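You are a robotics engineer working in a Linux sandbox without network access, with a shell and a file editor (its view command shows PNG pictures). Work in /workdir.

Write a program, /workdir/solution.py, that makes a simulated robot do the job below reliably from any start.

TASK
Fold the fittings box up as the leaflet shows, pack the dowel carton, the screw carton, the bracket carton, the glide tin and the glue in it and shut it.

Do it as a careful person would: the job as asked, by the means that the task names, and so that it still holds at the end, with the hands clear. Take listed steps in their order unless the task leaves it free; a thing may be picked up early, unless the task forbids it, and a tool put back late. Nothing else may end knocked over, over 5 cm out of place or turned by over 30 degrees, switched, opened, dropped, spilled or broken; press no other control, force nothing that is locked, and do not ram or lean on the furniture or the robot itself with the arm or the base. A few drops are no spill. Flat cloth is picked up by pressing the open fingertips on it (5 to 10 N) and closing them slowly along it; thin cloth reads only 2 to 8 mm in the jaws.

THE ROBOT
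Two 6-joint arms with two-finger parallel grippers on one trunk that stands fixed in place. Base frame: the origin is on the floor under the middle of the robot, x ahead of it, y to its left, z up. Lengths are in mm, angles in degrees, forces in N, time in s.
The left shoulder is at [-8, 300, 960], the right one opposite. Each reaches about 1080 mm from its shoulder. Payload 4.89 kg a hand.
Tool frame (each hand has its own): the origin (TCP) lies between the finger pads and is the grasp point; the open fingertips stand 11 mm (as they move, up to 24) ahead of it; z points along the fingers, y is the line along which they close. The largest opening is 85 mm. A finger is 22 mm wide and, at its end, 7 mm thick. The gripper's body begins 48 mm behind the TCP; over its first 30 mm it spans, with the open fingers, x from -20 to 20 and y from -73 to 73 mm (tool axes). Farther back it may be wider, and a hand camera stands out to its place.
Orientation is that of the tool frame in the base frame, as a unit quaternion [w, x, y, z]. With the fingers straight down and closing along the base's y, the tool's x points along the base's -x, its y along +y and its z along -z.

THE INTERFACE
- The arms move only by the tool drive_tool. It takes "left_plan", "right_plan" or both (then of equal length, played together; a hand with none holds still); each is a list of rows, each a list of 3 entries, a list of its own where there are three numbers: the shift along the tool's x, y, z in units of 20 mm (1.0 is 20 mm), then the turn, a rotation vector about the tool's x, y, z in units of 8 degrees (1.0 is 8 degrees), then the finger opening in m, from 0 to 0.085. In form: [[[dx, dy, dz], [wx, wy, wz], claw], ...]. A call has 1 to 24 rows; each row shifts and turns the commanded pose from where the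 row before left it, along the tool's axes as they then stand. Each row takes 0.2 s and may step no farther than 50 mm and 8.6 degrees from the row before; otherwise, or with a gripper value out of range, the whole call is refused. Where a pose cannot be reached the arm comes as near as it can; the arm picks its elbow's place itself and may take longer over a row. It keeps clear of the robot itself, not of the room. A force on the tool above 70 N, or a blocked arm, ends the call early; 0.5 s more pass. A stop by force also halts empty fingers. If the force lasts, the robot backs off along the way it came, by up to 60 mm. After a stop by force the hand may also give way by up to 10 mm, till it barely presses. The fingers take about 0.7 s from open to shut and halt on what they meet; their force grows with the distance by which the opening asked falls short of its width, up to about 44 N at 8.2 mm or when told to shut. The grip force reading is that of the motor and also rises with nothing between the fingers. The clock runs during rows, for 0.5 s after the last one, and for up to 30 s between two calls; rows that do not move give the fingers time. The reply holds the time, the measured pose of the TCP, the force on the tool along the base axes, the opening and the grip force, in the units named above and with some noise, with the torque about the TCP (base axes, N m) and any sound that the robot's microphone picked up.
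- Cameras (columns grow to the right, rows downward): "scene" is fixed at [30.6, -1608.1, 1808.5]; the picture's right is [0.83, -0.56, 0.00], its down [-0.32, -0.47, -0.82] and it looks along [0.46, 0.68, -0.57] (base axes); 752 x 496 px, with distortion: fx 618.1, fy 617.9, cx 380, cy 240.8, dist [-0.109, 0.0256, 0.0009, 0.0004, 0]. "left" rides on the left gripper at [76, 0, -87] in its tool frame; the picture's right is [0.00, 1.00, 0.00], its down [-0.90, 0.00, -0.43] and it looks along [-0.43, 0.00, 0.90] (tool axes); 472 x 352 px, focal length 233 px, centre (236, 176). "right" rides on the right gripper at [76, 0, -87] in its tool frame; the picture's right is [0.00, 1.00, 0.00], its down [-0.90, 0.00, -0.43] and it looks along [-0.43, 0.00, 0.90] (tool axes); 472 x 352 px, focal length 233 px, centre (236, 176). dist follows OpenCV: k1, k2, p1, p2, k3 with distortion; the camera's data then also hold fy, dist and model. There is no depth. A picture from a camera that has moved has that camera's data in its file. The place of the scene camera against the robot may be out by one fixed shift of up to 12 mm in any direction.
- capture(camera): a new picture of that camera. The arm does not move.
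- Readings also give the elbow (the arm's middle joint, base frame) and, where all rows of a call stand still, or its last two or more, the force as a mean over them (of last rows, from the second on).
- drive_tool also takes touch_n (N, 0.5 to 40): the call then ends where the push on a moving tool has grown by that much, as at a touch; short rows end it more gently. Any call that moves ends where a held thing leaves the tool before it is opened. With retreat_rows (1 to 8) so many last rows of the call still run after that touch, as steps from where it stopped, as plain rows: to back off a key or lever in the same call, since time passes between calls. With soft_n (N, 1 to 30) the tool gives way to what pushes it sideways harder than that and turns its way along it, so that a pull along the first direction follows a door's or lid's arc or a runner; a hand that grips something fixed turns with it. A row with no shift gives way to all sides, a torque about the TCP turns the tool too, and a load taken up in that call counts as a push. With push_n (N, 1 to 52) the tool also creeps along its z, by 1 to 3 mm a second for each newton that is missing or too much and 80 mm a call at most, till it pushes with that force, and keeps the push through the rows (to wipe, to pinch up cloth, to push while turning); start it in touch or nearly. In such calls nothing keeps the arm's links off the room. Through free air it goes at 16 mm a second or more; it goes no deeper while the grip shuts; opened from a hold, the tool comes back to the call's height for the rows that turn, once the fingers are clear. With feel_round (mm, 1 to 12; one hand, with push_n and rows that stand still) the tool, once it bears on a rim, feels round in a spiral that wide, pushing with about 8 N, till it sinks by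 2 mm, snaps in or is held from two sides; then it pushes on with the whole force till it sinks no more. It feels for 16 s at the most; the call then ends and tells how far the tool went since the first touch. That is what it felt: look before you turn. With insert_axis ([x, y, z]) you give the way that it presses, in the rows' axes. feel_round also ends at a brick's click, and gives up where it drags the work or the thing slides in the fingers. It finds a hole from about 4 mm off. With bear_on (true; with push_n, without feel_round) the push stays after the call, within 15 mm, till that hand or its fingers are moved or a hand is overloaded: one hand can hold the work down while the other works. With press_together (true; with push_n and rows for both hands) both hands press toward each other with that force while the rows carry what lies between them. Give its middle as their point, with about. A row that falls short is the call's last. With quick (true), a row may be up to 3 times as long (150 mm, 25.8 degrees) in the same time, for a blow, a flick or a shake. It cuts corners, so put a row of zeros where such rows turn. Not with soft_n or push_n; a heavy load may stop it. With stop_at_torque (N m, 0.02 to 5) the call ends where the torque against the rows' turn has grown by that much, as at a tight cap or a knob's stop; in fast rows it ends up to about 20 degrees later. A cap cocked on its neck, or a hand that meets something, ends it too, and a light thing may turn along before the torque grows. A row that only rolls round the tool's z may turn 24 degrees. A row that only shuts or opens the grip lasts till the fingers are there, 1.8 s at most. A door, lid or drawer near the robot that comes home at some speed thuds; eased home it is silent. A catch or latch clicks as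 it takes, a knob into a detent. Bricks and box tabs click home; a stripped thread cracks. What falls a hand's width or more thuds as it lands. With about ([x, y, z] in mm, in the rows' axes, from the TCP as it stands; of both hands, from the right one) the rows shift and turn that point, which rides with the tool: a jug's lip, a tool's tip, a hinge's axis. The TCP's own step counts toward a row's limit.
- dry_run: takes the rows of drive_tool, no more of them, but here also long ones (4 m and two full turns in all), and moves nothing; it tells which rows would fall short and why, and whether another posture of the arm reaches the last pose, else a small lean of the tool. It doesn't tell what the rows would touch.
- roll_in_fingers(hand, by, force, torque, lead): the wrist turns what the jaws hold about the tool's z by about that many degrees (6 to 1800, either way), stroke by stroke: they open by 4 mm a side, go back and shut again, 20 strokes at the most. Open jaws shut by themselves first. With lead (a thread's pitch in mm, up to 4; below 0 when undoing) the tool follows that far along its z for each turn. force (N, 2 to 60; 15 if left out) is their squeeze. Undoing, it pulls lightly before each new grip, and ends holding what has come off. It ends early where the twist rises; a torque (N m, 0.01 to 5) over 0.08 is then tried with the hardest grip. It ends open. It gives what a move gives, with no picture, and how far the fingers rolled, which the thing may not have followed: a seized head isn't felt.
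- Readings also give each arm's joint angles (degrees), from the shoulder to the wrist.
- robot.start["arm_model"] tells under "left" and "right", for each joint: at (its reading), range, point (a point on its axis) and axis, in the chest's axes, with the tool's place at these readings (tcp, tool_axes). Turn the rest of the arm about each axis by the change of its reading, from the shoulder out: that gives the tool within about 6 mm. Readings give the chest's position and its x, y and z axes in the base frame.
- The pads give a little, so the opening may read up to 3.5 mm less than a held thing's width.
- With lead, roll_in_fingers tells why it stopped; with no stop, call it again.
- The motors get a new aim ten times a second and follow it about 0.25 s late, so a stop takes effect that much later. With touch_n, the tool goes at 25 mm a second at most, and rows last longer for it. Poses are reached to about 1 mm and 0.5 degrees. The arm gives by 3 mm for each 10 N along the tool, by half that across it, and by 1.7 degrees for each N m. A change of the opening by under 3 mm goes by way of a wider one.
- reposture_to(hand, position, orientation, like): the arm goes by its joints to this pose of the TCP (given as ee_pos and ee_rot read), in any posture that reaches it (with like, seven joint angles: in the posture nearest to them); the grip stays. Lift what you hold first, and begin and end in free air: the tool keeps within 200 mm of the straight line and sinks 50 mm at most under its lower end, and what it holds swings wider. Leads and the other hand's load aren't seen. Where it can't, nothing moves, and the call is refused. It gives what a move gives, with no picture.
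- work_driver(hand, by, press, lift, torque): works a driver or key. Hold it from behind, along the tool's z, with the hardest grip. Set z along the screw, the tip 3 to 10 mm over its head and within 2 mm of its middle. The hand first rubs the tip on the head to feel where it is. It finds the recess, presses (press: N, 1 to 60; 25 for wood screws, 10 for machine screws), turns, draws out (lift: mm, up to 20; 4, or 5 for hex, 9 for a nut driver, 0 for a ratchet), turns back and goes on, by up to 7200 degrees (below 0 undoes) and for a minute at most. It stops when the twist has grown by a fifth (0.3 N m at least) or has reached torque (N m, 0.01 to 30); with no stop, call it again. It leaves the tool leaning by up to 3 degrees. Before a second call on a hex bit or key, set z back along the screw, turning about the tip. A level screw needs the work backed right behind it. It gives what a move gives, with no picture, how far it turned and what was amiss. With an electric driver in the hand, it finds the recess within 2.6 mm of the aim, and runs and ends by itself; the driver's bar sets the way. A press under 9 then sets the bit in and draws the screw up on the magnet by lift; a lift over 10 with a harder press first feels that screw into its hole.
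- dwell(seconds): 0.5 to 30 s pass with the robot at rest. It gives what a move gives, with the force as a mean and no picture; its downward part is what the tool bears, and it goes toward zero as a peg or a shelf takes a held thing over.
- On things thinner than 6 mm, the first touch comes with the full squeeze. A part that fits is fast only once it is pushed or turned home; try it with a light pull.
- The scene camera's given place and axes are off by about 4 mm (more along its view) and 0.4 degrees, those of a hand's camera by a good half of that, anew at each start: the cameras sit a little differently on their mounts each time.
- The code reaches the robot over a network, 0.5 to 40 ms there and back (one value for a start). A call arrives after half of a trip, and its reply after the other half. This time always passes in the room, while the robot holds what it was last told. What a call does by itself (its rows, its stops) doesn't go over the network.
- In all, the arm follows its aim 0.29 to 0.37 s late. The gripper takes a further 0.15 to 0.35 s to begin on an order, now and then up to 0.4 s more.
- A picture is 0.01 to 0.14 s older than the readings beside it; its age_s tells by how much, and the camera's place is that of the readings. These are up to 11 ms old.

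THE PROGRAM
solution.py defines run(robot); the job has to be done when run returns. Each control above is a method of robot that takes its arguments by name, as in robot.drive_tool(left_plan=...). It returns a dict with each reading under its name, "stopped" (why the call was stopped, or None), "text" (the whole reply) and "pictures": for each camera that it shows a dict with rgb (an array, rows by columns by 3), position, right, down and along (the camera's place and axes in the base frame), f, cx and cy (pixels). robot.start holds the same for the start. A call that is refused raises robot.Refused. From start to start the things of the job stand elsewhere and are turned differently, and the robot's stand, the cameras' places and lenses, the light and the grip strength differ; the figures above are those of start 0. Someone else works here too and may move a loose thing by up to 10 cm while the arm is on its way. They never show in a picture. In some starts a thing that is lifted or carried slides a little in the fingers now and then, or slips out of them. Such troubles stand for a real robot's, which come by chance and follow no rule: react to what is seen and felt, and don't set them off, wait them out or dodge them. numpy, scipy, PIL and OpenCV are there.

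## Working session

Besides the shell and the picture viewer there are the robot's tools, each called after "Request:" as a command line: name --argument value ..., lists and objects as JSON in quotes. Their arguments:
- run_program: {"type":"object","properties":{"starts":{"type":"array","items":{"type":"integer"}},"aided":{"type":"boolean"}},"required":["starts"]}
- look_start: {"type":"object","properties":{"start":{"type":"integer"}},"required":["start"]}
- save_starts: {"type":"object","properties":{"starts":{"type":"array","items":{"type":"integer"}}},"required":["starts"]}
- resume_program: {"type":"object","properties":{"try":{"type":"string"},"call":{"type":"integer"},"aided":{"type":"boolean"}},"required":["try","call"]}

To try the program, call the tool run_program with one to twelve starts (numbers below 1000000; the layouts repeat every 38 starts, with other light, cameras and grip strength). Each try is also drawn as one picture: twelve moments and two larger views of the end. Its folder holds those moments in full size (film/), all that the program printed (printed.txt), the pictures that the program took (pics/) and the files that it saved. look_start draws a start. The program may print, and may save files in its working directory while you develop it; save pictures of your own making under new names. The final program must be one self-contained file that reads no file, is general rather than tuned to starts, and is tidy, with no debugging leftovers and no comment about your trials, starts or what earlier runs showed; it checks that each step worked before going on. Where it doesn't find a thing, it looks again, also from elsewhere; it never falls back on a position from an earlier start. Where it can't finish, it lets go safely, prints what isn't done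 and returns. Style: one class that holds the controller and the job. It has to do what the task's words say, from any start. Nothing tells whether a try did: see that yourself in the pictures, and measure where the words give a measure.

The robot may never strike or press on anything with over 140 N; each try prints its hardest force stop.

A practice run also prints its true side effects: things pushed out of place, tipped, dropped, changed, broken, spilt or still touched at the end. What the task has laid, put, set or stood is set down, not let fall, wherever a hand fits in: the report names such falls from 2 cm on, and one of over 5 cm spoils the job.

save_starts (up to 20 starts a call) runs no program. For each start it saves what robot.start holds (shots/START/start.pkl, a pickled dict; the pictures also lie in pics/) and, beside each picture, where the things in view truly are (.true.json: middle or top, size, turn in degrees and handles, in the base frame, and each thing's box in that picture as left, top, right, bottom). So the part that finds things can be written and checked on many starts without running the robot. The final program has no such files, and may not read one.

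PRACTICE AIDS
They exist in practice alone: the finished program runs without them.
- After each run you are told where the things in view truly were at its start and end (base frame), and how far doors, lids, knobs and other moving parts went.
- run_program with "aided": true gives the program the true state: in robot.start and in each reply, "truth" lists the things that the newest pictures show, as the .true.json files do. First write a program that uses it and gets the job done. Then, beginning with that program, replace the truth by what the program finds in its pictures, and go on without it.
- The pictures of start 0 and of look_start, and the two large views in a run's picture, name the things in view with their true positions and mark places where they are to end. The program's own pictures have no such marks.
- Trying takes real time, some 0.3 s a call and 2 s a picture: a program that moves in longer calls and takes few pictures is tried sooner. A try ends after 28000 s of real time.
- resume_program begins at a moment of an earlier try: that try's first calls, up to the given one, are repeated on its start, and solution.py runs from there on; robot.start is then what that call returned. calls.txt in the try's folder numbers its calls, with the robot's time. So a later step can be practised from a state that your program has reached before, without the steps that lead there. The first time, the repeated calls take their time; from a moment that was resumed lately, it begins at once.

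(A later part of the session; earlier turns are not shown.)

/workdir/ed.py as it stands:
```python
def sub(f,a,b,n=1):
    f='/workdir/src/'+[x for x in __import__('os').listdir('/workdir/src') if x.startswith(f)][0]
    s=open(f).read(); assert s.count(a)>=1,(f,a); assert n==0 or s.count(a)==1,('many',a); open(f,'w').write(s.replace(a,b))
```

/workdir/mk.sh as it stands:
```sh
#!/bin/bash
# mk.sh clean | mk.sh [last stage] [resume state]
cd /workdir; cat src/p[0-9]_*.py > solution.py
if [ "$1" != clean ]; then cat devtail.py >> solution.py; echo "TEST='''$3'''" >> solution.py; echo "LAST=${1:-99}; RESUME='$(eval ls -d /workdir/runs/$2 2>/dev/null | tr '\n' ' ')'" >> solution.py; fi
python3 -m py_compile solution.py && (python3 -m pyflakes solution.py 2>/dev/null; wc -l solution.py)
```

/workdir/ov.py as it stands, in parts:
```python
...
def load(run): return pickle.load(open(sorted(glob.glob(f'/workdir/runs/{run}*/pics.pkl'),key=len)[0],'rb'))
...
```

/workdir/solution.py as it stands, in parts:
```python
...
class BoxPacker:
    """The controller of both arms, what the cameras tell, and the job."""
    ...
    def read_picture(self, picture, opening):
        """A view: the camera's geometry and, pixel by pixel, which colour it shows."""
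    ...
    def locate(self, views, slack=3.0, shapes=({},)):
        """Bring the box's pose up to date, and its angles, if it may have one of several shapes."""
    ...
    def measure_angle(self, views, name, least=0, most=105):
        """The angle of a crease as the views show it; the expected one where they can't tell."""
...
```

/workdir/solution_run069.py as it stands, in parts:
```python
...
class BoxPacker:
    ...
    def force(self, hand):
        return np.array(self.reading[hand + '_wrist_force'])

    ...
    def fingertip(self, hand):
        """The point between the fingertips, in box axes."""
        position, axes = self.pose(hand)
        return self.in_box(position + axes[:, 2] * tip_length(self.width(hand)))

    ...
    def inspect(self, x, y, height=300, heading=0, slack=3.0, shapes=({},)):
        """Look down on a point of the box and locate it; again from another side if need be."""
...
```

View /workdir/v/a.png

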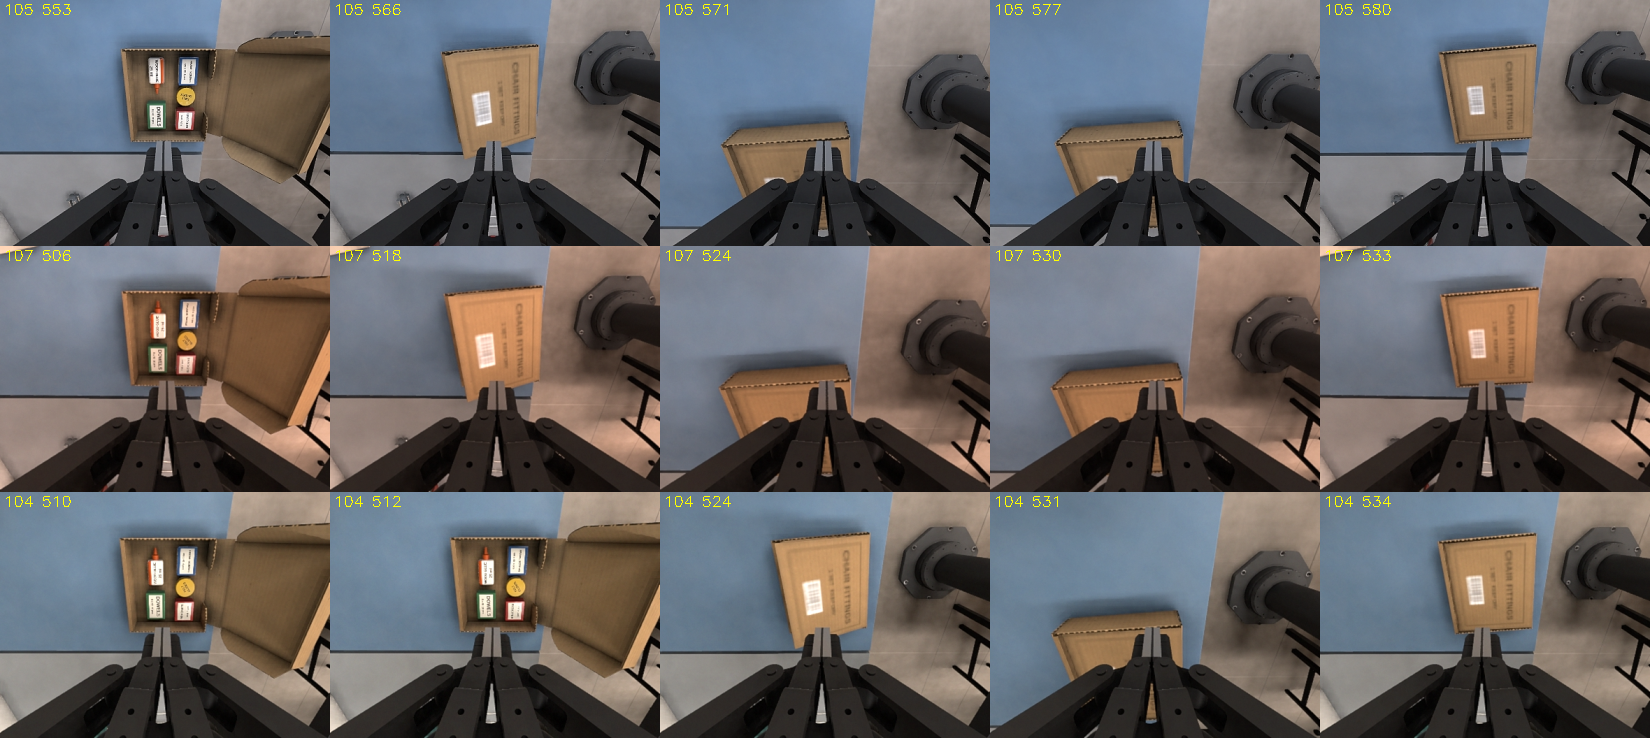

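```bash
cd /workdir; for d in runs/068_* runs/067_*; do echo -n "${d:5} "; grep "press_lid" $d/log.txt | sed -n '2,3p' | cut -d'|' -f1 | cut -d' ' -f3- | sed 's/shut.press_lid//' | tr '\n' ' ' | cut -c1-210; echo; done; grep -h -A8 "press_lid" runs/068_*/log.txt | sed -n 1,14p | cut -c1-220
```

```text
068_start40   R[  2.2 -34.9  51.2] F[-0.4  1.1  1.8] w0.4    L[286.3 159.3 264.1] F[-0.2  0.1  0.6] w0.0 R[  2.2 -34.9  51.1] F[ 0.8 -0.4  0.8] w0.4  

068_start44   R[ -2.  -36.2  51.2] F[0.6 1.7 2.4] w0.2    L[318.8 147.4 265.1] F[-0.3  0.1 -1. ] w0.0 R[ -2.1 -36.3  50.9] F[0.  0.8 1.8] w0.2  

068_start48   R[  0.  -35.6  49.3] F[ 0.6 -0.2  4.5] w0.0    L[316.3 137.5 265.4] F[ 0.3  1.  -0.7] w0.2 R[  0.  -35.6  49.3] F[0.3 0.1 4.9] w0.0  

068_start52   R[  1.4 -36.6  51.7] F[0.9 0.7 3.8] w0.0    L[319.4 134.7 265.5] F[ 0.3 -0.   0.1] w0.1 R[  1.4 -36.6  51.3] F[-0.1 -0.1  2.3] w0.0  

068_start60   R[  0.8 -36.3  51.9] F[-0.6  1.6  2.7] w0.0    L[313.5 147.3 266.5] F[-0.7  0.5  0.4] w0.0 R[  0.9 -36.2  51.7] F[-0.5 -0.2  1.3] w0.0  

068_start67   R[ -0.9 -36.8  51.8] F[0.2 0.9 2.4] w0.0    L[284.3 159.3 266.9] F[ 0.   0.4 -0.1] w0.2 R[ -1.  -36.8  51.4] F[0.3 0.7 2.7] w0.0  

068_start68   R[ -1.8 -37.3  51.1] F[0.  1.4 2.9] w0.1    L[318.3 139.8 267.1] F[0.8 0.2 0.4] w0.0 R[ -1.9 -37.2  50.6] F[ 0.2 -0.5  1.6] w0.1  

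068_start69   R[ -2.5 -34.9  50.1] F[0.3 0.4 1.7] w0.0    L[286.3 155.1 265.2] F[ 0.2  0.3 -0.6] w0.2 R[ -2.3 -35.1  50. ] F[-0.4  0.8  1.2] w0.0  

068_start71   R[ -0.1 -35.8  50.9] F[-1.1  2.1  3.6] w0.0    L[287.6 163.2 264.8] F[-0.3  0.5 -0.1] w0.0 R[ -0.1 -35.8  50.5] F[-1.   0.3  2.1] w0.0  

068_start73   R[ -0.8 -37.6  50.6] F[-0.8  1.9  3.7] w0.1    L[312.4 143.6 266.1] F[-0.3  0.3  0.2] w0.0 R[ -0.8 -37.7  50.3] F[-0.3  0.4  1.3] w0.1  

068_start74   R[ -0.8 -34.3  50.8] F[1.3 0.4 3.2] w0.0    L[288.7 156.6 265.6] F[0.1 0.2 0.4] w0.1 R[ -1.2 -34.3  50.5] F[ 1.3 -0.7  0.9] w0.0  

068_start75   R[ -1.6 -35.9  50.7] F[-1.7 -0.5  2.6] w0.0    L[311.6 146.2 264.7] F[-0.1 -0.5  0.2] w0.0 R[ -1.6 -35.9  50.2] F[-0.1  0.6  1.4] w0.0  

067_start13   R[ -0.1 -36.3  49.6] F[0.7 1.  3.4] w0.0    L[289.6 157.8 265.9] F[-0.5 -0.7  0.5] w0.1 R[ -0.1 -36.4  49.5] F[-0.2  0.8  3.8] w0.0  

067_start14 
067_start15   R[  0.7 -35.9  49.8] F[0.6 1.1 3.6] w0.0    L[315.5 139.8 266.3] F[1.4 0.7 0.4] w0.0 R[  0.5 -36.   49.5] F[0.6 0.3 1.3] w0.0  

067_start20   R[ -2.3 -35.6  49.4] F[0.6 0.7 3.9] w0.0    L[285.3 173.1 261.7] F[0.5 0.3 0.2] w0.0 R[ -2.3 -35.7  49.4] F[0.6 0.9 4.6] w0.0  

067_start22   R[ -0.8 -36.5  50.6] F[ 1.5 -0.   3.3] w0.0    L[317.8 132.4 264.9] F[-0.9  0.1 -0.8] w0.2 R[ -1.  -36.5  50.4] F[0.7 1.4 1.6] w0.0  

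067_start24   R[  0.9 -35.6  51.9] F[-0.7  0.4  2.6] w0.1    L[312.3 140.4 265.5] F[0.6 0.3 0.2] w0.1 R[  1.1 -35.7  51.7] F[0.3 1.2 1.3] w0.1  

067_start26   R[  0.3 -35.5  51. ] F[-0.6  0.7  2.5] w0.2    L[315.6 141.7 265.1] F[-1.1  0.1 -0.4] w0.0 R[  0.3 -35.7  51. ] F[-0.5  1.9  0.2] w0.2  

067_start27   R[  1.  -35.3  53.1] F[ 1.4 -0.2  3.5] w0.0    L[284.2 171.6 266.1] F[ 0.5 -0.2  0.3] w0.0 R[  0.9 -35.5  52.4] F[ 0.4 -1.2  1.6] w0.0  

067_start28   R[ -0.8 -36.4  50.8] F[-0.1  0.2  3.2] w0.2    L[318.5 141.5 266.7] F[ 0.2  0.6 -0.1] w0.0 R[ -0.7 -36.3  50.5] F[-0.4  0.3  2.1] w0.2  

067_start30   R[ -0.2 -37.8  50.1] F[0.3 0.5 3.3] w0.0    L[314.  136.3 266.3] F[ 0.1 -0.3 -0.8] w0.0 R[ -0.5 -37.6  49.6] F[ 1.2 -0.7  2.3] w0.0  

067_start31 
067_start32   R[ -0.1 -36.9  50.2] F[-1.   0.9  2.8] w0.1    L[314.7 139.8 266.4] F[ 0.3  0.5 -0.3] w0.0 R[ -0.  -36.9  49.9] F[-0.9 -0.3  1.7] w0.1  

481 1067s press_lid/go  R[ -1.  -21.8 126.2] F[ 0.5  0.3 -0.3] w0.4 | 755 -42 95 Ls90 Lfe90 fw90 wt82 iw97 lid67 flap101 Rw88 Lw88 
482 1071s shut/press_lid  R[  2.2 -34.9  51.2] F[-0.4  1.1  1.8] w0.4 | 755 -42 95 Rfe90 Lfe90 fw90 wt82 iw97 lid91 flap100 Rw88 Lw88 
483 1076s shut/press_lid  L[286.3 159.3 264.1] F[-0.2  0.1  0.6] w0.0 R[  2.2 -34.9  51.1] F[ 0.8 -0.4  0.8] w0.4 | 755 -42 95 Rs90 Rfe90 Lfe90 fw90 wt82 iw97 lid91 flap100 Rw88 
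484 1077s shut/press_lid  R[  0.6 -35.  139.3] F[ 0.7 -0.1  0.7] w0.4 | 755 -42 95 Rfe90 Lfe90 fw90 wt82 iw97 lid91 flap100 Rw88 Lw88 
485 1081s inspect/go  R[-138.3   62.1  133.2] F[ 1.   0.5 -0.5] w0.4 | 755 -42 95 Ls90 Lfe90 Lbe90 wt82 iw97 bw90 lid91 flap100 Lw88 
486 LOOK right shut inspect
   = fit_box n=62 
   = locate True [756.6 -41.5  94.6] err[ 1.6  0.5 -0.4]
   = measure_angle lid 90.0
487 1086s rest/go  R[-564.2  183.1  267.3] F[-0.  -0.5  0.6] w0.4 | 755 -42 95 Rs90 Rfe90 Rbe91 wt82 bw90 lid91 Rw88 
488 1088s rest/go  L[285.5 163.6 265.3] F[-0.6  0.8  0.1] w0.0 | 755 -42 95 Rs90 Rfe90 Rbe91 wt82 bw90 lid91 Rw88 
489 1090s rest/go  R[-566.1  183.1  266.1] F[ 0.3 -0.3  0.5] w0.4 | 755 -42 95 Rs90 Rfe90 Rbe91 wt82 bw90 lid91 Rw88 
--
484 1095s press_lid/go  R[  3.2 -22.2 126.6] F[-0.9  0.2  0.1] w0.2 | 738 -77 94 Rs90 Rfe90 fw90 wt82 iw97 lid66 flap101 Rw88 Lw88 
```

```bash
cd /workdir; cat > tl.py <<'E'
import pickle,sys,glob,numpy as np
from solution import *
for d in sorted(glob.glob('runs/068_*')):
    P=pickle.load(open(d+'/pics.pkl','rb'))
    p=[p for p in P if p['who']==['shut','inspect']][-1]
    out=[]
    for prior in (90,70):
        b=BoxPacker.__new__(BoxPacker); b.items={}
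        b.table_colour=p['tc']; b.mount_error=p['err']; b.angles={**p['angles'],'lid':prior}; b.box=p['box']; b.edge,b.table_gap,b.leaflet_gap=p['maps']
        v=[b.read_picture(p['pic'],p['claw'])]
        ok=b.locate(v); out.append((prior,ok,b.measure_angle(v,'lid',60),(b.box-p['box']).round(0).tolist()))
    print(d[5:],out)
E
python3 tl.py
```

```text
068_start40 [(90, True, np.float64(90.0), [3.0, 1.0, -0.0]), (70, True, np.float64(90.0), [3.0, 1.0, -0.0])]
068_start44 [(90, True, np.float64(90.0), [0.0, -0.0, -0.0]), (70, True, np.float64(90.0), [1.0, 0.0, -0.0])]
068_start48 [(90, True, np.float64(93.0), [2.0, 0.0, -0.0]), (70, True, np.float64(93.0), [3.0, 0.0, -0.0])]
068_start52 [(90, True, np.float64(90.0), [2.0, 0.0, -0.0]), (70, True, np.float64(90.0), [2.0, 0.0, -0.0])]
068_start60 [(90, True, np.float64(90.0), [-0.0, 0.0, -0.0]), (70, True, np.float64(90.0), [-0.0, 0.0, -0.0])]
068_start67 [(90, True, np.float64(90.0), [2.0, 1.0, -0.0]), (70, True, np.float64(90.0), [2.0, 1.0, -0.0])]
068_start68 [(90, True, np.float64(93.0), [2.0, 0.0, -0.0]), (70, True, np.float64(93.0), [2.0, 0.0, -0.0])]
068_start69 [(90, True, np.float64(93.0), [4.0, 0.0, -0.0]), (70, True, np.float64(93.0), [4.0, 0.0, -0.0])]
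068_start71 [(90, True, np.float64(93.0), [2.0, -0.0, -0.0]), (70, True, np.float64(93.0), [2.0, -0.0, -0.0])]
068_start73 [(90, True, np.float64(93.0), [1.0, 0.0, 0.0]), (70, True, np.float64(93.0), [1.0, 0.0, -0.0])]
068_start74 [(90, True, np.float64(90.0), [3.0, 0.0, 0.0]), (70, True, np.float64(90.0), [3.0, 0.0, 0.0])]
068_start75 [(90, True, np.float64(93.0), [1.0, 0.0, -0.0]), (70, True, np.float64(93.0), [1.0, 0.0, -0.0])]
```

```bash
cd /workdir; python3 - <<'E'
from ed import sub
sub('p5',"""        down = self.fingertip('right')[2] < 55 and self.force('right')[2] > 0.8
""","""        down = self.fingertip('right')[2] < 55
""")
sub('p5',"""            self.angles.update({'back wall': 90, 'lid': 90 if down else 70})
            views = self.inspect(-130, 60, 160, 90)
            if down and self.measure_angle(views, 'lid', 60) > 83:
                return
""","""            self.angles.update({'back wall': 90, 'lid': 70})
            self.angles['lid'] = self.measure_angle(self.inspect(-130, 60, 160, 90), 'lid', 60)
            if down and self.angles['lid'] > 83:
                return
""")
E
./mk.sh clean; diff solution.py solution_run069.py
```

```text
1806 solution.py
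1718c1718
<         down = self.fingertip('right')[2] < 55
---
>         down = self.fingertip('right')[2] < 55 and self.force('right')[2] > 0.8
1744,1746c1744,1746
<             self.angles.update({'back wall': 90, 'lid': 70})
<             self.angles['lid'] = self.measure_angle(self.inspect(-130, 60, 160, 90), 'lid', 60)
<             if down and self.angles['lid'] > 83:
---
>             self.angles.update({'back wall': 90, 'lid': 90 if down else 70})
>             views = self.inspect(-130, 60, 160, 90)
>             if down and self.measure_angle(views, 'lid', 60) > 83:
```

Request:
run_program --starts '[112,113,114,115,116,117,118,119,120,121,122,123]'

```text
start 112: the program ran to its end; ended at 1130 s after 499 calls; force stops 0; side effects: none; picture: runs/070_start112/film.png
truly, at the start (base frame, mm): fittings box middle [813.0, -457.0, 741.0], turned 179.0 degrees; dowel carton middle [745.0, -66.0, 753.0], turned -71.0 degrees; fittings box inside top [813.0, -459.0, 743.0], turned 179.0 degrees; screw carton middle [766.0, 13.0, 752.0], turned 173.0 degrees; bracket carton middle [963.0, -215.0, 754.0], turned 31.0 degrees; glide tin middle [853.0, -78.0, 751.0], turned -142.0 degrees; glue middle [958.0, -40.0, 750.0], turned 114.0 degrees; fittings box right side middle [686.0, -455.0, 741.0], turned to 0.0 degrees (shut 90.0, open 0.0); fittings box right front ear middle [689.0, -337.0, 741.0], turned to -0.0 degrees (shut 90.0, open 0.0); fittings box right back ear middle [684.0, -571.0, 741.0], turned to 0.0 degrees (shut 90.0, open 0.0); fittings box front wall middle [815.0, -340.0, 741.0], turned to -0.0 degrees (shut 90.0, open 0.0); fittings box back wall middle [811.0, -574.0, 741.0], turned to -0.0 degrees (shut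 90.0, open 0.0); fittings box right lid wing middle [692.0, -687.0, 741.0], turned to 0.0 degrees (shut 90.0, open 0.0); fittings box wall top middle [816.0, -312.0, 741.0], turned to -0.0 degrees (shut 90.0, open 0.0); fittings box inner wall middle [816.0, -284.0, 741.0], turned to -0.0 degrees (shut 90.0, open 0.0); fittings box lid middle [809.0, -685.0, 741.0], turned to 0.0 degrees (shut 90.0, open 0.0)
truly, at the end (base frame, mm): fittings box middle [753.0, -40.0, 741.0], turned 95.0 degrees; dowel carton middle [777.0, 9.0, 756.0], turned -85.0 degrees; fittings box inside top [751.0, -40.0, 743.0], turned 95.0 degrees; screw carton middle [716.0, -100.0, 755.0], turned -85.0 degrees; glide tin middle [712.0, -40.0, 754.0], turned -74.0 degrees; glue middle [784.0, -81.0, 753.0], turned -85.0 degrees; fittings box lid middle [748.0, -40.0, 788.0], turned to 91.7 degrees (shut 90.0, open 0.0); fittings box wall top middle [841.0, -31.0, 792.0], turned to 83.1 degrees (shut 90.0, open 0.0); fittings box left lid wing middle [760.0, -137.0, 769.0], turned to 87.9 degrees (shut 90.0, open 0.0); fittings box inner wall middle [837.0, -32.0, 768.0], turned to 96.1 degrees (shut 90.0, open 0.0); fittings box left side middle [762.0, -141.0, 767.0], turned to 89.7 degrees (shut 90.0, open 0.0); fittings box front wall middle [844.0, -31.0, 767.0], turned to 89.5 degrees (shut 90.0, open 0.0); fittings box left front ear middle [848.0, -103.0, 767.0], turned to 89.6 degrees (shut 90.0, open 0.0); fittings box back wall middle [662.0, -48.0, 767.0], turned to 90.5 degrees (shut 90.0, open 0.0); fittings box right side middle [744.0, 61.0, 767.0], turned to 89.9 degrees (shut 90.0, open 0.0)
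truly, parts that move: fittings box right side turns from 90 (shut) to 0 (open) degrees: 0 at the start, 0 to 157.7 on the way, 89.9 at the end; fittings box right front ear turns from 90 (shut) to 0 (open) degrees: -0 at the start, -68.5 to 158.3 on the way, 89.6 at the end; fittings box right back ear turns from 90 (shut) to 0 (open) degrees: 0 at the start, -68.4 to 158.1 on the way, 90.3 at the end; fittings box front wall turns from 90 (shut) to 0 (open) degrees: -0 at the start, -0.1 to 90.5 on the way, 89.5 at the end; fittings box back wall turns from 90 (shut) to 0 (open) degrees: -0 at the start, -0.2 to 90.5 on the way, 90.5 at the end; fittings box right lid wing turns from 90 (shut) to 0 (open) degrees: 0 at the start, 0 to 111.5 on the way, 87.9 at the end; fittings box wall top turns from 90 (shut) to 0 (open) degrees: -0 at the start, -0 to 98.5 on the way, 83.1 at the end; fittings box inner wall turns from 90 (shut) to 0 (open) degrees: -0 at the start, -1.1 to 108.5 on the way, 96.1 at the end
The box is folded, packed and shut.

start 113: the program ran to its end; ended at 1084 s after 485 calls; force stops 0; side effects: none; picture: runs/070_start113/film.png
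truly, at the start (base frame, mm): fittings box middle [798.0, -472.0, 741.0], turned 176.0 degrees; dowel carton middle [661.0, -229.0, 753.0], turned -95.0 degrees; fittings box inside top [798.0, -474.0, 743.0], turned 176.0 degrees; screw carton middle [850.0, -130.0, 752.0], turned 75.0 degrees; bracket carton middle [923.0, -197.0, 754.0], turned 176.0 degrees; glide tin middle [662.0, -157.0, 751.0], turned -87.0 degrees; glue middle [755.0, -149.0, 750.0], turned -159.0 degrees; fittings box right side middle [671.0, -463.0, 741.0], turned to 0.0 degrees (shut 90.0, open 0.0); fittings box right back ear middle [663.0, -579.0, 741.0], turned to 0.0 degrees (shut 90.0, open 0.0); fittings box right front ear middle [680.0, -346.0, 741.0], turned to -0.0 degrees (shut 90.0, open 0.0); fittings box right lid wing middle [664.0, -695.0, 741.0], turned to 0.0 degrees (shut 90.0, open 0.0)
truly, at the end (base frame, mm): fittings box middle [733.0, -75.0, 741.0], turned 95.0 degrees; dowel carton middle [759.0, -26.0, 756.0], turned -86.0 degrees; fittings box inside top [731.0, -75.0, 743.0], turned 95.0 degrees; screw carton middle [696.0, -134.0, 755.0], turned 94.0 degrees; bracket carton middle [688.0, -19.0, 757.0], turned -85.0 degrees; glide tin middle [695.0, -75.0, 754.0], turned -11.0 degrees; glue middle [767.0, -115.0, 753.0], turned -86.0 degrees; fittings box lid middle [728.0, -75.0, 790.0], turned to 90.7 degrees (shut 90.0, open 0.0); fittings box wall top middle [821.0, -68.0, 792.0], turned to 82.1 degrees (shut 90.0, open 0.0); fittings box left lid wing middle [739.0, -173.0, 770.0], turned to 87.9 degrees (shut 90.0, open 0.0); fittings box inner wall middle [817.0, -68.0, 768.0], turned to 97.0 degrees (shut 90.0, open 0.0); fittings box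 left side middle [741.0, -176.0, 767.0], turned to 90.0 degrees (shut 90.0, open 0.0); fittings box front wall middle [825.0, -68.0, 767.0], turned to 89.5 degrees (shut 90.0, open 0.0); fittings box left front ear middle [827.0, -140.0, 767.0], turned to 89.6 degrees (shut 90.0, open 0.0); fittings box back wall middle [642.0, -82.0, 767.0], turned to 90.5 degrees (shut 90.0, open 0.0); fittings box right front ear middle [815.0, 4.0, 767.0], turned to 89.6 degrees (shut 90.0, open 0.0)
truly, parts that move: fittings box right side turns from 90 (shut) to 0 (open) degrees: 0 at the start, 0 to 158 on the way, 89.9 at the end; fittings box right back ear turns from 90 (shut) to 0 (open) degrees: 0 at the start, -69.3 to 160.2 on the way, 91.8 at the end; fittings box right front ear turns from 90 (shut) to 0 (open) degrees: -0 at the start, -69.4 to 158.8 on the way, 89.6 at the end; fittings box right lid wing turns from 90 (shut) to 0 (open) degrees: 0 at the start, 0 to 107.2 on the way, 87.9 at the end; fittings box lid flap turns from 90 (shut) to 0 (open) degrees: 0 at the start, -0.1 to 166.6 on the way, 99.2 at the end; fittings box lid turns from 90 (shut) to 0 (open) degrees: 0 at the start, -0.2 to 90.7 on the way, 90.7 at the end; fittings box back wall turns from 90 (shut) to 0 (open) degrees: -0 at the start, -0.2 to 90.5 on the way, 90.5 at the end; fittings box front wall turns from 90 (shut) to 0 (open) degrees: -0 at the start, -0.1 to 91.1 on the way, 89.5 at the end
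The box is folded, packed and shut.

start 114: the program ran to its end; ended at 1040 s after 457 calls; force stops 0; side effects: none; picture: runs/070_start114/film.png
truly, at the start (base frame, mm): fittings box middle [774.0, -469.0, 741.0], turned -160.0 degrees; dowel carton middle [845.0, -17.0, 753.0], turned -91.0 degrees; fittings box inside top [775.0, -471.0, 743.0], turned -160.0 degrees; screw carton middle [711.0, -134.0, 752.0], turned -179.0 degrees; bracket carton middle [957.0, -361.0, 754.0], turned 101.0 degrees; glide tin middle [653.0, -230.0, 751.0], turned -30.0 degrees; glue middle [855.0, -185.0, 750.0], turned -80.0 degrees; fittings box right side middle [655.0, -513.0, 741.0], turned to 0.0 degrees (shut 90.0, open 0.0); fittings box right front ear middle [615.0, -402.0, 741.0], turned to -0.0 degrees (shut 90.0, open 0.0); fittings box right back ear middle [695.0, -622.0, 741.0], turned to 0.0 degrees (shut 90.0, open 0.0); fittings box front wall middle [734.0, -360.0, 741.0], turned to -0.0 degrees (shut 90.0, open 0.0); fittings box right lid wing middle [744.0, -727.0, 741.0], turned to 0.0 degrees (shut 90.0, open 0.0); fittings box inner wall middle [715.0, -307.0, 741.0], turned to -0.0 degrees (shut 90.0, open 0.0); fittings box wall top middle [725.0, -333.0, 741.0], turned to -0.0 degrees (shut 90.0, open 0.0); fittings box back wall middle [814.0, -579.0, 741.0], turned to -0.0 degrees (shut 90.0, open 0.0)
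truly, at the end (base frame, mm): fittings box middle [735.0, -74.0, 741.0], turned 95.0 degrees; dowel carton middle [761.0, -27.0, 756.0], turned -86.0 degrees; fittings box inside top [734.0, -74.0, 743.0], turned 95.0 degrees; screw carton middle [700.0, -135.0, 755.0], turned -86.0 degrees; bracket carton middle [691.0, -21.0, 757.0], turned -85.0 degrees; glide tin middle [695.0, -79.0, 754.0], turned 39.0 degrees; fittings box lid middle [731.0, -75.0, 789.0], turned to 91.3 degrees (shut 90.0, open 0.0); fittings box wall top middle [824.0, -67.0, 792.0], turned to 82.3 degrees (shut 90.0, open 0.0); fittings box left lid wing middle [741.0, -172.0, 769.0], turned to 87.9 degrees (shut 90.0, open 0.0); fittings box left side middle [744.0, -175.0, 767.0], turned to 89.9 degrees (shut 90.0, open 0.0); fittings box inner wall middle [820.0, -67.0, 768.0], turned to 96.8 degrees (shut 90.0, open 0.0); fittings box front wall middle [827.0, -67.0, 767.0], turned to 89.5 degrees (shut 90.0, open 0.0); fittings box left front ear middle [829.0, -139.0, 767.0], turned to 89.6 degrees (shut 90.0, open 0.0); fittings box back wall middle [644.0, -82.0, 767.0], turned to 90.5 degrees (shut 90.0, open 0.0); fittings box right side middle [727.0, 27.0, 767.0], turned to 89.9 degrees (shut 90.0, open 0.0)
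truly, parts that move: fittings box right side turns from 90 (shut) to 0 (open) degrees: 0 at the start, 0 to 157.6 on the way, 89.9 at the end; fittings box right front ear turns from 90 (shut) to 0 (open) degrees: -0 at the start, -68.2 to 158.6 on the way, 89.6 at the end; fittings box right back ear turns from 90 (shut) to 0 (open) degrees: 0 at the start, -68.2 to 159.5 on the way, 90.5 at the end; fittings box front wall turns from 90 (shut) to 0 (open) degrees: -0 at the start, -0 to 90.5 on the way, 89.5 at the end; fittings box right lid wing turns from 90 (shut) to 0 (open) degrees: 0 at the start, 0 to 110.4 on the way, 87.9 at the end; fittings box inner wall turns from 90 (shut) to 0 (open) degrees: -0 at the start, -0.5 to 109.4 on the way, 96.8 at the end; fittings box wall top turns from 90 (shut) to 0 (open) degrees: -0 at the start, -0 to 98.5 on the way, 82.3 at the end; fittings box back wall turns from 90 (shut) to 0 (open) degrees: -0 at the start, -0.2 to 90.5 on the way, 90.5 at the end
The box is folded, packed and shut.

start 115: the program ran to its end; ended at 1139 s after 490 calls; force stops 0; side effects: none; picture: runs/070_start115/film.png
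truly, at the start (base frame, mm): fittings box middle [801.0, -495.0, 741.0], turned 177.0 degrees; dowel carton middle [856.0, -195.0, 753.0], turned 115.0 degrees; fittings box inside top [801.0, -497.0, 743.0], turned 177.0 degrees; screw carton middle [718.0, -131.0, 752.0], turned -51.0 degrees; bracket carton middle [955.0, -277.0, 754.0], turned -73.0 degrees; glide tin middle [617.0, -146.0, 751.0], turned 143.0 degrees; glue middle [808.0, -23.0, 750.0], turned 81.0 degrees; fittings box right front ear middle [680.0, -372.0, 741.0], turned to -0.0 degrees (shut 90.0, open 0.0); fittings box right side middle [674.0, -489.0, 741.0], turned to 0.0 degrees (shut 90.0, open 0.0); fittings box right back ear middle [669.0, -605.0, 741.0], turned to 0.0 degrees (shut 90.0, open 0.0); fittings box front wall middle [806.0, -378.0, 741.0], turned to -0.0 degrees (shut 90.0, open 0.0); fittings box wall top middle [808.0, -350.0, 741.0], turned to -0.0 degrees (shut 90.0, open 0.0); fittings box inner wall middle [809.0, -322.0, 741.0], turned to -0.0 degrees (shut 90.0, open 0.0); fittings box back wall middle [795.0, -612.0, 741.0], turned to -0.0 degrees (shut 90.0, open 0.0); fittings box right lid wing middle [674.0, -721.0, 741.0], turned to 0.0 degrees (shut 90.0, open 0.0)
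truly, at the end (base frame, mm): fittings box middle [733.0, -76.0, 741.0], turned 94.0 degrees; dowel carton middle [759.0, -27.0, 756.0], turned -86.0 degrees; fittings box inside top [731.0, -76.0, 743.0], turned 94.0 degrees; screw carton middle [697.0, -134.0, 755.0], turned 94.0 degrees; glide tin middle [693.0, -78.0, 754.0], turned -138.0 degrees; glue middle [765.0, -118.0, 753.0], turned 94.0 degrees; fittings box lid middle [728.0, -76.0, 788.0], turned to 91.5 degrees (shut 90.0, open 0.0); fittings box wall top middle [821.0, -69.0, 792.0], turned to 81.6 degrees (shut 90.0, open 0.0); fittings box left lid wing middle [738.0, -173.0, 769.0], turned to 87.9 degrees (shut 90.0, open 0.0); fittings box left side middle [741.0, -177.0, 767.0], turned to 89.9 degrees (shut 90.0, open 0.0); fittings box inner wall middle [817.0, -69.0, 768.0], turned to 97.5 degrees (shut 90.0, open 0.0); fittings box front wall middle [825.0, -69.0, 767.0], turned to 89.5 degrees (shut 90.0, open 0.0); fittings box left front ear middle [827.0, -141.0, 767.0], turned to 89.6 degrees (shut 90.0, open 0.0); fittings box back wall middle [642.0, -83.0, 767.0], turned to 90.5 degrees (shut 90.0, open 0.0); fittings box right front ear middle [816.0, 3.0, 767.0], turned to 89.6 degrees (shut 90.0, open 0.0); fittings box right side middle [725.0, 25.0, 767.0], turned to 89.9 degrees (shut 90.0, open 0.0)
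truly, parts that move: fittings box right front ear turns from 90 (shut) to 0 (open) degrees: -0 at the start, -68.1 to 157.2 on the way, 89.6 at the end; fittings box right side turns from 90 (shut) to 0 (open) degrees: 0 at the start, 0 to 157.6 on the way, 89.9 at the end; fittings box right back ear turns from 90 (shut) to 0 (open) degrees: 0 at the start, -68 to 162.3 on the way, 91.8 at the end; fittings box front wall turns from 90 (shut) to 0 (open) degrees: -0 at the start, -0 to 90.7 on the way, 89.5 at the end; fittings box wall top turns from 90 (shut) to 0 (open) degrees: -0 at the start, -0 to 98.5 on the way, 81.6 at the end; fittings box inner wall turns from 90 (shut) to 0 (open) degrees: -0 at the start, -0 to 109.9 on the way, 97.5 at the end; fittings box back wall turns from 90 (shut) to 0 (open) degrees: -0 at the start, -0.2 to 90.5 on the way, 90.5 at the end; fittings box right lid wing turns from 90 (shut) to 0 (open) degrees: 0 at the start, 0 to 108.2 on the way, 87.9 at the end
The box is folded, packed and shut.

start 116: the program ran to its end; ended at 246 s after 119 calls; force stops 0; side effects: none; picture: runs/070_start116/film.png
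truly, at the start (base frame, mm): fittings box middle [830.0, -399.0, 741.0], turned 148.0 degrees; dowel carton middle [720.0, -210.0, 753.0], turned 131.0 degrees; fittings box inside top [830.0, -400.0, 743.0], turned 148.0 degrees; screw carton middle [819.0, -130.0, 752.0], turned -99.0 degrees; bracket carton middle [974.0, -163.0, 754.0], turned 157.0 degrees; glide tin middle [748.0, -54.0, 751.0], turned -90.0 degrees; glue middle [1009.0, -27.0, 750.0], turned 149.0 degrees; fittings box right back ear middle [662.0, -431.0, 741.0], turned to 0.0 degrees (shut 90.0, open 0.0); fittings box right side middle [723.0, -332.0, 741.0], turned to 0.0 degrees (shut 90.0, open 0.0); fittings box right lid wing middle [610.0, -535.0, 741.0], turned to 0.0 degrees (shut 90.0, open 0.0); fittings box back wall middle [769.0, -498.0, 741.0], turned to -0.0 degrees (shut 90.0, open 0.0); fittings box right front ear middle [784.0, -232.0, 741.0], turned to -0.0 degrees (shut 90.0, open 0.0); fittings box lid middle [711.0, -593.0, 741.0], turned to -0.0 degrees (shut 90.0, open 0.0); fittings box lid flap middle [654.0, -684.0, 741.0], turned to 0.0 degrees (shut 90.0, open 0.0); fittings box front wall middle [892.0, -299.0, 741.0], turned to -0.0 degrees (shut 90.0, open 0.0); fittings box wall top middle [907.0, -275.0, 741.0], turned to -0.0 degrees (shut 90.0, open 0.0)
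truly, at the end (base frame, mm): fittings box middle [735.0, -344.0, 742.0], turned 159.0 degrees; dowel carton middle [701.0, -946.0, 753.0], turned 141.0 degrees; fittings box inside top [735.0, -346.0, 743.0], turned 159.0 degrees; screw carton middle [792.0, -931.0, 752.0], turned 145.0 degrees; bracket carton middle [791.0, -840.0, 754.0], turned 150.0 degrees; glide tin middle [703.0, -856.0, 751.0], turned -155.0 degrees; glue middle [862.0, -781.0, 750.0], turned 156.0 degrees; fittings box lid flap middle [615.0, -658.0, 741.0], turned to 0.0 degrees (shut 90.0, open 0.0); fittings box lid middle [654.0, -558.0, 742.0], turned to 0.0 degrees (shut 90.0, open 0.0); fittings box right lid wing middle [544.0, -519.0, 741.0], turned to -0.0 degrees (shut 90.0, open 0.0); fittings box left lid wing middle [761.0, -602.0, 742.0], turned to -0.0 degrees (shut 90.0, open 0.0); fittings box back wall middle [694.0, -454.0, 742.0], turned to -0.0 degrees (shut 90.0, open 0.0); fittings box right back ear middle [576.0, -408.0, 742.0], turned to 0.0 degrees (shut 90.0, open 0.0); fittings box left back ear middle [812.0, -498.0, 742.0], turned to 0.1 degrees (shut 90.0, open 0.0); fittings box right side middle [617.0, -299.0, 741.0], turned to 0.0 degrees (shut 90.0, open 0.0); fittings box left side middle [854.0, -390.0, 742.0], turned to -0.1 degrees (shut 90.0, open 0.0)
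truly, parts that move: fittings box right back ear turns from 90 (shut) to 0 (open) degrees: 0 at the start, 0 to 0 on the way, 0 at the end; fittings box right side turns from 90 (shut) to 0 (open) degrees: 0 at the start, 0 to 0 on the way, 0 at the end; fittings box right lid wing turns from 90 (shut) to 0 (open) degrees: 0 at the start, 0 to 0 on the way, -0 at the end; fittings box back wall turns from 90 (shut) to 0 (open) degrees: -0 at the start, -0 to -0 on the way, -0 at the end; fittings box right front ear turns from 90 (shut) to 0 (open) degrees: -0 at the start, -0 to -0 on the way, -0 at the end; fittings box lid turns from 90 (shut) to 0 (open) degrees: -0 at the start, -0 to -0 on the way, 0 at the end; fittings box lid flap turns from 90 (shut) to 0 (open) degrees: 0 at the start, 0 to 0 on the way, 0 at the end; fittings box front wall turns from 90 (shut) to 0 (open) degrees: -0 at the start, -0 to -0 on the way, 0 at the end
Could not bring the blank before both hands: the blank could not be brought within reach of both hands.
Could not bring the blank before both hands: the blank could not be brought within reach of both hands.
Could not bring the blank before both hands: the blank could not be brought within reach of both hands.
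Could not bring the blank before both hands: the blank could not be brought within reach of both hands.
Not done: bring the blank before both hands; measure the blank; raise the sides; turn the back ears in; turn the front ears in; raise and lock the front wall; crease the flap and the wings; raise the back wall; turn the box; pack the fittings; shut the box; take the hands away.

start 117: the program ran to its end; ended at 1156 s after 535 calls; force stops 0; side effects: none; picture: runs/070_start117/film.png
truly, at the start (base frame, mm): fittings box middle [771.0, -492.0, 741.0], turned -170.0 degrees; dowel carton middle [692.0, -233.0, 753.0], turned -157.0 degrees; fittings box inside top [772.0, -494.0, 743.0], turned -170.0 degrees; screw carton middle [747.0, -105.0, 752.0], turned -28.0 degrees; bracket carton middle [673.0, -70.0, 754.0], turned -88.0 degrees; glide tin middle [945.0, -214.0, 751.0], turned -142.0 degrees; glue middle [827.0, -212.0, 750.0], turned -48.0 degrees; fittings box right side middle [647.0, -514.0, 741.0], turned to 0.0 degrees (shut 90.0, open 0.0); fittings box right front ear middle [626.0, -398.0, 741.0], turned to -0.0 degrees (shut 90.0, open 0.0); fittings box right back ear middle [667.0, -629.0, 741.0], turned to 0.0 degrees (shut 90.0, open 0.0); fittings box front wall middle [751.0, -377.0, 741.0], turned to -0.0 degrees (shut 90.0, open 0.0); fittings box wall top middle [746.0, -349.0, 741.0], turned to -0.0 degrees (shut 90.0, open 0.0); fittings box inner wall middle [741.0, -322.0, 741.0], turned to -0.0 degrees (shut 90.0, open 0.0); fittings box back wall middle [792.0, -607.0, 741.0], turned to -0.0 degrees (shut 90.0, open 0.0); fittings box right lid wing middle [697.0, -740.0, 741.0], turned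 to 0.0 degrees (shut 90.0, open 0.0); fittings box lid middle [811.0, -717.0, 741.0], turned to 0.0 degrees (shut 90.0, open 0.0)
truly, at the end (base frame, mm): fittings box middle [736.0, -71.0, 741.0], turned 95.0 degrees; dowel carton middle [763.0, -21.0, 756.0], turned -86.0 degrees; fittings box inside top [735.0, -72.0, 743.0], turned 95.0 degrees; screw carton middle [702.0, -132.0, 755.0], turned 94.0 degrees; bracket carton middle [692.0, -17.0, 757.0], turned -85.0 degrees; glue middle [770.0, -112.0, 753.0], turned 94.0 degrees; fittings box lid middle [732.0, -72.0, 788.0], turned to 91.9 degrees (shut 90.0, open 0.0); fittings box wall top middle [825.0, -64.0, 792.0], turned to 83.0 degrees (shut 90.0, open 0.0); fittings box left lid wing middle [742.0, -169.0, 768.0], turned to 87.9 degrees (shut 90.0, open 0.0); fittings box left side middle [745.0, -173.0, 767.0], turned to 89.6 degrees (shut 90.0, open 0.0); fittings box inner wall middle [821.0, -65.0, 768.0], turned to 96.1 degrees (shut 90.0, open 0.0); fittings box left front ear middle [830.0, -136.0, 767.0], turned to 89.6 degrees (shut 90.0, open 0.0); fittings box front wall middle [828.0, -64.0, 767.0], turned to 89.5 degrees (shut 90.0, open 0.0); fittings box back wall middle [645.0, -79.0, 767.0], turned to 90.5 degrees (shut 90.0, open 0.0); fittings box right lid wing middle [726.0, 26.0, 768.0], turned to 87.9 degrees (shut 90.0, open 0.0); fittings box right side middle [728.0, 30.0, 767.0], turned to 89.9 degrees (shut 90.0, open 0.0)
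truly, parts that move: fittings box right side turns from 90 (shut) to 0 (open) degrees: 0 at the start, 0 to 157.7 on the way, 89.9 at the end; fittings box right front ear turns from 90 (shut) to 0 (open) degrees: -0 at the start, -68.6 to 158.4 on the way, 89.6 at the end; fittings box right back ear turns from 90 (shut) to 0 (open) degrees: 0 at the start, -68.5 to 156.7 on the way, 89.8 at the end; fittings box front wall turns from 90 (shut) to 0 (open) degrees: -0 at the start, -0.1 to 90.5 on the way, 89.5 at the end; fittings box wall top turns from 90 (shut) to 0 (open) degrees: -0 at the start, -0 to 98.5 on the way, 83 at the end; fittings box inner wall turns from 90 (shut) to 0 (open) degrees: -0 at the start, -0.7 to 109.5 on the way, 96.1 at the end; fittings box back wall turns from 90 (shut) to 0 (open) degrees: -0 at the start, -0.2 to 90.5 on the way, 90.5 at the end; fittings box right lid wing turns from 90 (shut) to 0 (open) degrees: 0 at the start, 0 to 110.7 on the way, 87.9 at the end
The bracket carton slipped; picking it up again.
The box is folded, packed and shut.

start 118: the program ran to its end; ended at 1096 s after 486 calls; force stops 0; side effects: none; picture: runs/070_start118/film.png
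truly, at the start (base frame, mm): fittings box middle [815.0, -472.0, 741.0], turned -165.0 degrees; dowel carton middle [764.0, 6.0, 753.0], turned -15.0 degrees; fittings box inside top [816.0, -474.0, 743.0], turned -165.0 degrees; screw carton middle [815.0, -163.0, 752.0], turned -146.0 degrees; bracket carton middle [985.0, -146.0, 754.0], turned -32.0 degrees; glide tin middle [705.0, -84.0, 751.0], turned 179.0 degrees; glue middle [858.0, 37.0, 750.0], turned 124.0 degrees; fittings box right front ear middle [662.0, -393.0, 741.0], turned to -0.0 degrees (shut 90.0, open 0.0); fittings box right side middle [693.0, -506.0, 741.0], turned to 0.0 degrees (shut 90.0, open 0.0); fittings box front wall middle [784.0, -360.0, 741.0], turned to -0.0 degrees (shut 90.0, open 0.0); fittings box wall top middle [777.0, -332.0, 741.0], turned to -0.0 degrees (shut 90.0, open 0.0); fittings box inner wall middle [769.0, -305.0, 741.0], turned to -0.0 degrees (shut 90.0, open 0.0); fittings box right back ear middle [724.0, -618.0, 741.0], turned to 0.0 degrees (shut 90.0, open 0.0); fittings box back wall middle [846.0, -585.0, 741.0], turned to -0.0 degrees (shut 90.0, open 0.0); fittings box left front ear middle [906.0, -325.0, 741.0], turned to -0.0 degrees (shut 90.0, open 0.0); fittings box right lid wing middle [764.0, -726.0, 741.0], turned to 0.0 degrees (shut 90.0, open 0.0)
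truly, at the end (base frame, mm): fittings box middle [754.0, -44.0, 741.0], turned 95.0 degrees; dowel carton middle [780.0, 4.0, 756.0], turned 94.0 degrees; fittings box inside top [752.0, -44.0, 743.0], turned 95.0 degrees; screw carton middle [720.0, -104.0, 755.0], turned -85.0 degrees; bracket carton middle [709.0, 9.0, 757.0], turned 95.0 degrees; glide tin middle [714.0, -46.0, 754.0], turned -111.0 degrees; glue middle [786.0, -85.0, 753.0], turned -85.0 degrees; fittings box lid middle [749.0, -44.0, 788.0], turned to 91.7 degrees (shut 90.0, open 0.0); fittings box wall top middle [842.0, -36.0, 792.0], turned to 82.6 degrees (shut 90.0, open 0.0); fittings box left lid wing middle [760.0, -141.0, 768.0], turned to 87.9 degrees (shut 90.0, open 0.0); fittings box left side middle [762.0, -145.0, 767.0], turned to 89.5 degrees (shut 90.0, open 0.0); fittings box inner wall middle [838.0, -36.0, 768.0], turned to 96.5 degrees (shut 90.0, open 0.0); fittings box front wall middle [845.0, -36.0, 767.0], turned to 89.5 degrees (shut 90.0, open 0.0); fittings box left front ear middle [848.0, -108.0, 767.0], turned to 89.6 degrees (shut 90.0, open 0.0); fittings box back wall middle [662.0, -51.0, 767.0], turned to 90.5 degrees (shut 90.0, open 0.0); fittings box right side middle [745.0, 58.0, 767.0], turned to 89.9 degrees (shut 90.0, open 0.0)
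truly, parts that move: fittings box right front ear turns from 90 (shut) to 0 (open) degrees: -0 at the start, -69.7 to 156 on the way, 89.6 at the end; fittings box right side turns from 90 (shut) to 0 (open) degrees: 0 at the start, -0.2 to 158.1 on the way, 89.9 at the end; fittings box front wall turns from 90 (shut) to 0 (open) degrees: -0 at the start, -0 to 90.5 on the way, 89.5 at the end; fittings box wall top turns from 90 (shut) to 0 (open) degrees: -0 at the start, -0 to 98.5 on the way, 82.6 at the end; fittings box inner wall turns from 90 (shut) to 0 (open) degrees: -0 at the start, -1.2 to 108.5 on the way, 96.5 at the end; fittings box right back ear turns from 90 (shut) to 0 (open) degrees: 0 at the start, -69.7 to 159.2 on the way, 90.4 at the end; fittings box back wall turns from 90 (shut) to 0 (open) degrees: -0 at the start, -0.2 to 90.5 on the way, 90.5 at the end; fittings box left front ear turns from 90 (shut) to 0 (open) degrees: -0 at the start, -70 to 157.5 on the way, 89.6 at the end
The box is folded, packed and shut.

start 119: the program ran to its end; ended at 1150 s after 498 calls; force stops 0; side effects: none; picture: runs/070_start119/film.png
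truly, at the start (base frame, mm): fittings box middle [734.0, -492.0, 741.0], turned 169.0 degrees; dowel carton middle [902.0, -64.0, 753.0], turned 155.0 degrees; fittings box inside top [733.0, -494.0, 743.0], turned 169.0 degrees; screw carton middle [929.0, -295.0, 752.0], turned 86.0 degrees; bracket carton middle [641.0, -213.0, 754.0], turned -77.0 degrees; glide tin middle [721.0, -235.0, 751.0], turned -130.0 degrees; glue middle [870.0, -169.0, 750.0], turned -8.0 degrees; fittings box right side middle [609.0, -468.0, 741.0], turned to 0.0 degrees (shut 90.0, open 0.0); fittings box right back ear middle [588.0, -583.0, 741.0], turned to 0.0 degrees (shut 90.0, open 0.0); fittings box right front ear middle [631.0, -353.0, 741.0], turned to -0.0 degrees (shut 90.0, open 0.0); fittings box right lid wing middle [576.0, -698.0, 741.0], turned to 0.0 degrees (shut 90.0, open 0.0); fittings box back wall middle [712.0, -607.0, 741.0], turned to -0.0 degrees (shut 90.0, open 0.0); fittings box front wall middle [756.0, -377.0, 741.0], turned to -0.0 degrees (shut 90.0, open 0.0); fittings box lid middle [691.0, -716.0, 741.0], turned to 0.0 degrees (shut 90.0, open 0.0); fittings box wall top middle [761.0, -349.0, 741.0], turned to -0.0 degrees (shut 90.0, open 0.0); fittings box inner wall middle [766.0, -322.0, 741.0], turned to -0.0 degrees (shut 90.0, open 0.0)
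truly, at the end (base frame, mm): fittings box middle [733.0, -73.0, 741.0], turned 94.0 degrees; dowel carton middle [759.0, -25.0, 756.0], turned -86.0 degrees; fittings box inside top [732.0, -74.0, 743.0], turned 94.0 degrees; bracket carton middle [689.0, -23.0, 757.0], turned -86.0 degrees; glide tin middle [692.0, -77.0, 754.0], turned -58.0 degrees; glue middle [768.0, -118.0, 753.0], turned 94.0 degrees; fittings box lid middle [729.0, -74.0, 789.0], turned to 91.2 degrees (shut 90.0, open 0.0); fittings box wall top middle [822.0, -67.0, 792.0], turned to 84.4 degrees (shut 90.0, open 0.0); fittings box left lid wing middle [739.0, -171.0, 769.0], turned to 87.9 degrees (shut 90.0, open 0.0); fittings box left side middle [741.0, -175.0, 767.0], turned to 89.7 degrees (shut 90.0, open 0.0); fittings box inner wall middle [818.0, -67.0, 768.0], turned to 94.7 degrees (shut 90.0, open 0.0); fittings box front wall middle [825.0, -67.0, 767.0], turned to 89.5 degrees (shut 90.0, open 0.0); fittings box left front ear middle [827.0, -139.0, 767.0], turned to 89.6 degrees (shut 90.0, open 0.0); fittings box back wall middle [642.0, -80.0, 767.0], turned to 90.5 degrees (shut 90.0, open 0.0); fittings box right front ear middle [816.0, 5.0, 767.0], turned to 89.6 degrees (shut 90.0, open 0.0); fittings box right side middle [726.0, 28.0, 767.0], turned to 89.9 degrees (shut 90.0, open 0.0)
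truly, parts that move: fittings box right side turns from 90 (shut) to 0 (open) degrees: 0 at the start, 0 to 158.6 on the way, 89.9 at the end; fittings box right back ear turns from 90 (shut) to 0 (open) degrees: 0 at the start, -71.1 to 154.9 on the way, 88.8 at the end; fittings box right front ear turns from 90 (shut) to 0 (open) degrees: -0 at the start, -71.2 to 155.1 on the way, 89.6 at the end; fittings box right lid wing turns from 90 (shut) to 0 (open) degrees: 0 at the start, 0 to 108.5 on the way, 87.9 at the end; fittings box back wall turns from 90 (shut) to 0 (open) degrees: -0 at the start, -0.2 to 90.5 on the way, 90.5 at the end; fittings box front wall turns from 90 (shut) to 0 (open) degrees: -0 at the start, -0 to 90.9 on the way, 89.5 at the end; fittings box lid turns from 90 (shut) to 0 (open) degrees: 0 at the start, -0.1 to 91.2 on the way, 91.2 at the end; fittings box wall top turns from 90 (shut) to 0 (open) degrees: -0 at the start, -0 to 98.6 on the way, 84.4 at the end
The box is folded, packed and shut.

start 120: the program ran to its end; ended at 1092 s after 486 calls; force stops 0; side effects: none; picture: runs/070_start120/film.png
truly, at the start (base frame, mm): fittings box middle [834.0, -543.0, 741.0], turned -170.0 degrees; dowel carton middle [693.0, -199.0, 753.0], turned 45.0 degrees; fittings box inside top [834.0, -545.0, 743.0], turned -170.0 degrees; screw carton middle [850.0, -279.0, 752.0], turned -94.0 degrees; bracket carton middle [927.0, -234.0, 754.0], turned 148.0 degrees; glide tin middle [882.0, -113.0, 751.0], turned 69.0 degrees; glue middle [699.0, -86.0, 750.0], turned 7.0 degrees; fittings box right front ear middle [688.0, -450.0, 741.0], turned to -0.0 degrees (shut 90.0, open 0.0); fittings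 box right side middle [709.0, -566.0, 741.0], turned to 0.0 degrees (shut 90.0, open 0.0); fittings box right back ear middle [731.0, -680.0, 741.0], turned to 0.0 degrees (shut 90.0, open 0.0); fittings box front wall middle [813.0, -428.0, 741.0], turned to -0.0 degrees (shut 90.0, open 0.0); fittings box wall top middle [807.0, -400.0, 741.0], turned to -0.0 degrees (shut 90.0, open 0.0); fittings box inner wall middle [802.0, -373.0, 741.0], turned to -0.0 degrees (shut 90.0, open 0.0); fittings box back wall middle [855.0, -658.0, 741.0], turned to -0.0 degrees (shut 90.0, open 0.0); fittings box right lid wing middle [761.0, -792.0, 741.0], turned to 0.0 degrees (shut 90.0, open 0.0); fittings box left front ear middle [937.0, -404.0, 741.0], turned to -0.0 degrees (shut 90.0, open 0.0)
truly, at the end (base frame, mm): fittings box middle [734.0, -73.0, 741.0], turned 95.0 degrees; dowel carton middle [760.0, -23.0, 756.0], turned 94.0 degrees; fittings box inside top [733.0, -73.0, 743.0], turned 95.0 degrees; screw carton middle [699.0, -132.0, 755.0], turned -85.0 degrees; bracket carton middle [690.0, -20.0, 757.0], turned -85.0 degrees; glide tin middle [695.0, -75.0, 754.0], turned -167.0 degrees; glue middle [768.0, -114.0, 753.0], turned 94.0 degrees; fittings box lid middle [730.0, -74.0, 789.0], turned to 91.1 degrees (shut 90.0, open 0.0); fittings box wall top middle [823.0, -66.0, 792.0], turned to 82.5 degrees (shut 90.0, open 0.0); fittings box left lid wing middle [741.0, -171.0, 770.0], turned to 87.9 degrees (shut 90.0, open 0.0); fittings box left side middle [743.0, -174.0, 767.0], turned to 89.9 degrees (shut 90.0, open 0.0); fittings box inner wall middle [819.0, -66.0, 768.0], turned to 96.6 degrees (shut 90.0, open 0.0); fittings box front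 wall middle [826.0, -66.0, 767.0], turned to 89.5 degrees (shut 90.0, open 0.0); fittings box back wall middle [643.0, -81.0, 767.0], turned to 90.5 degrees (shut 90.0, open 0.0); fittings box right side middle [726.0, 28.0, 767.0], turned to 89.9 degrees (shut 90.0, open 0.0)
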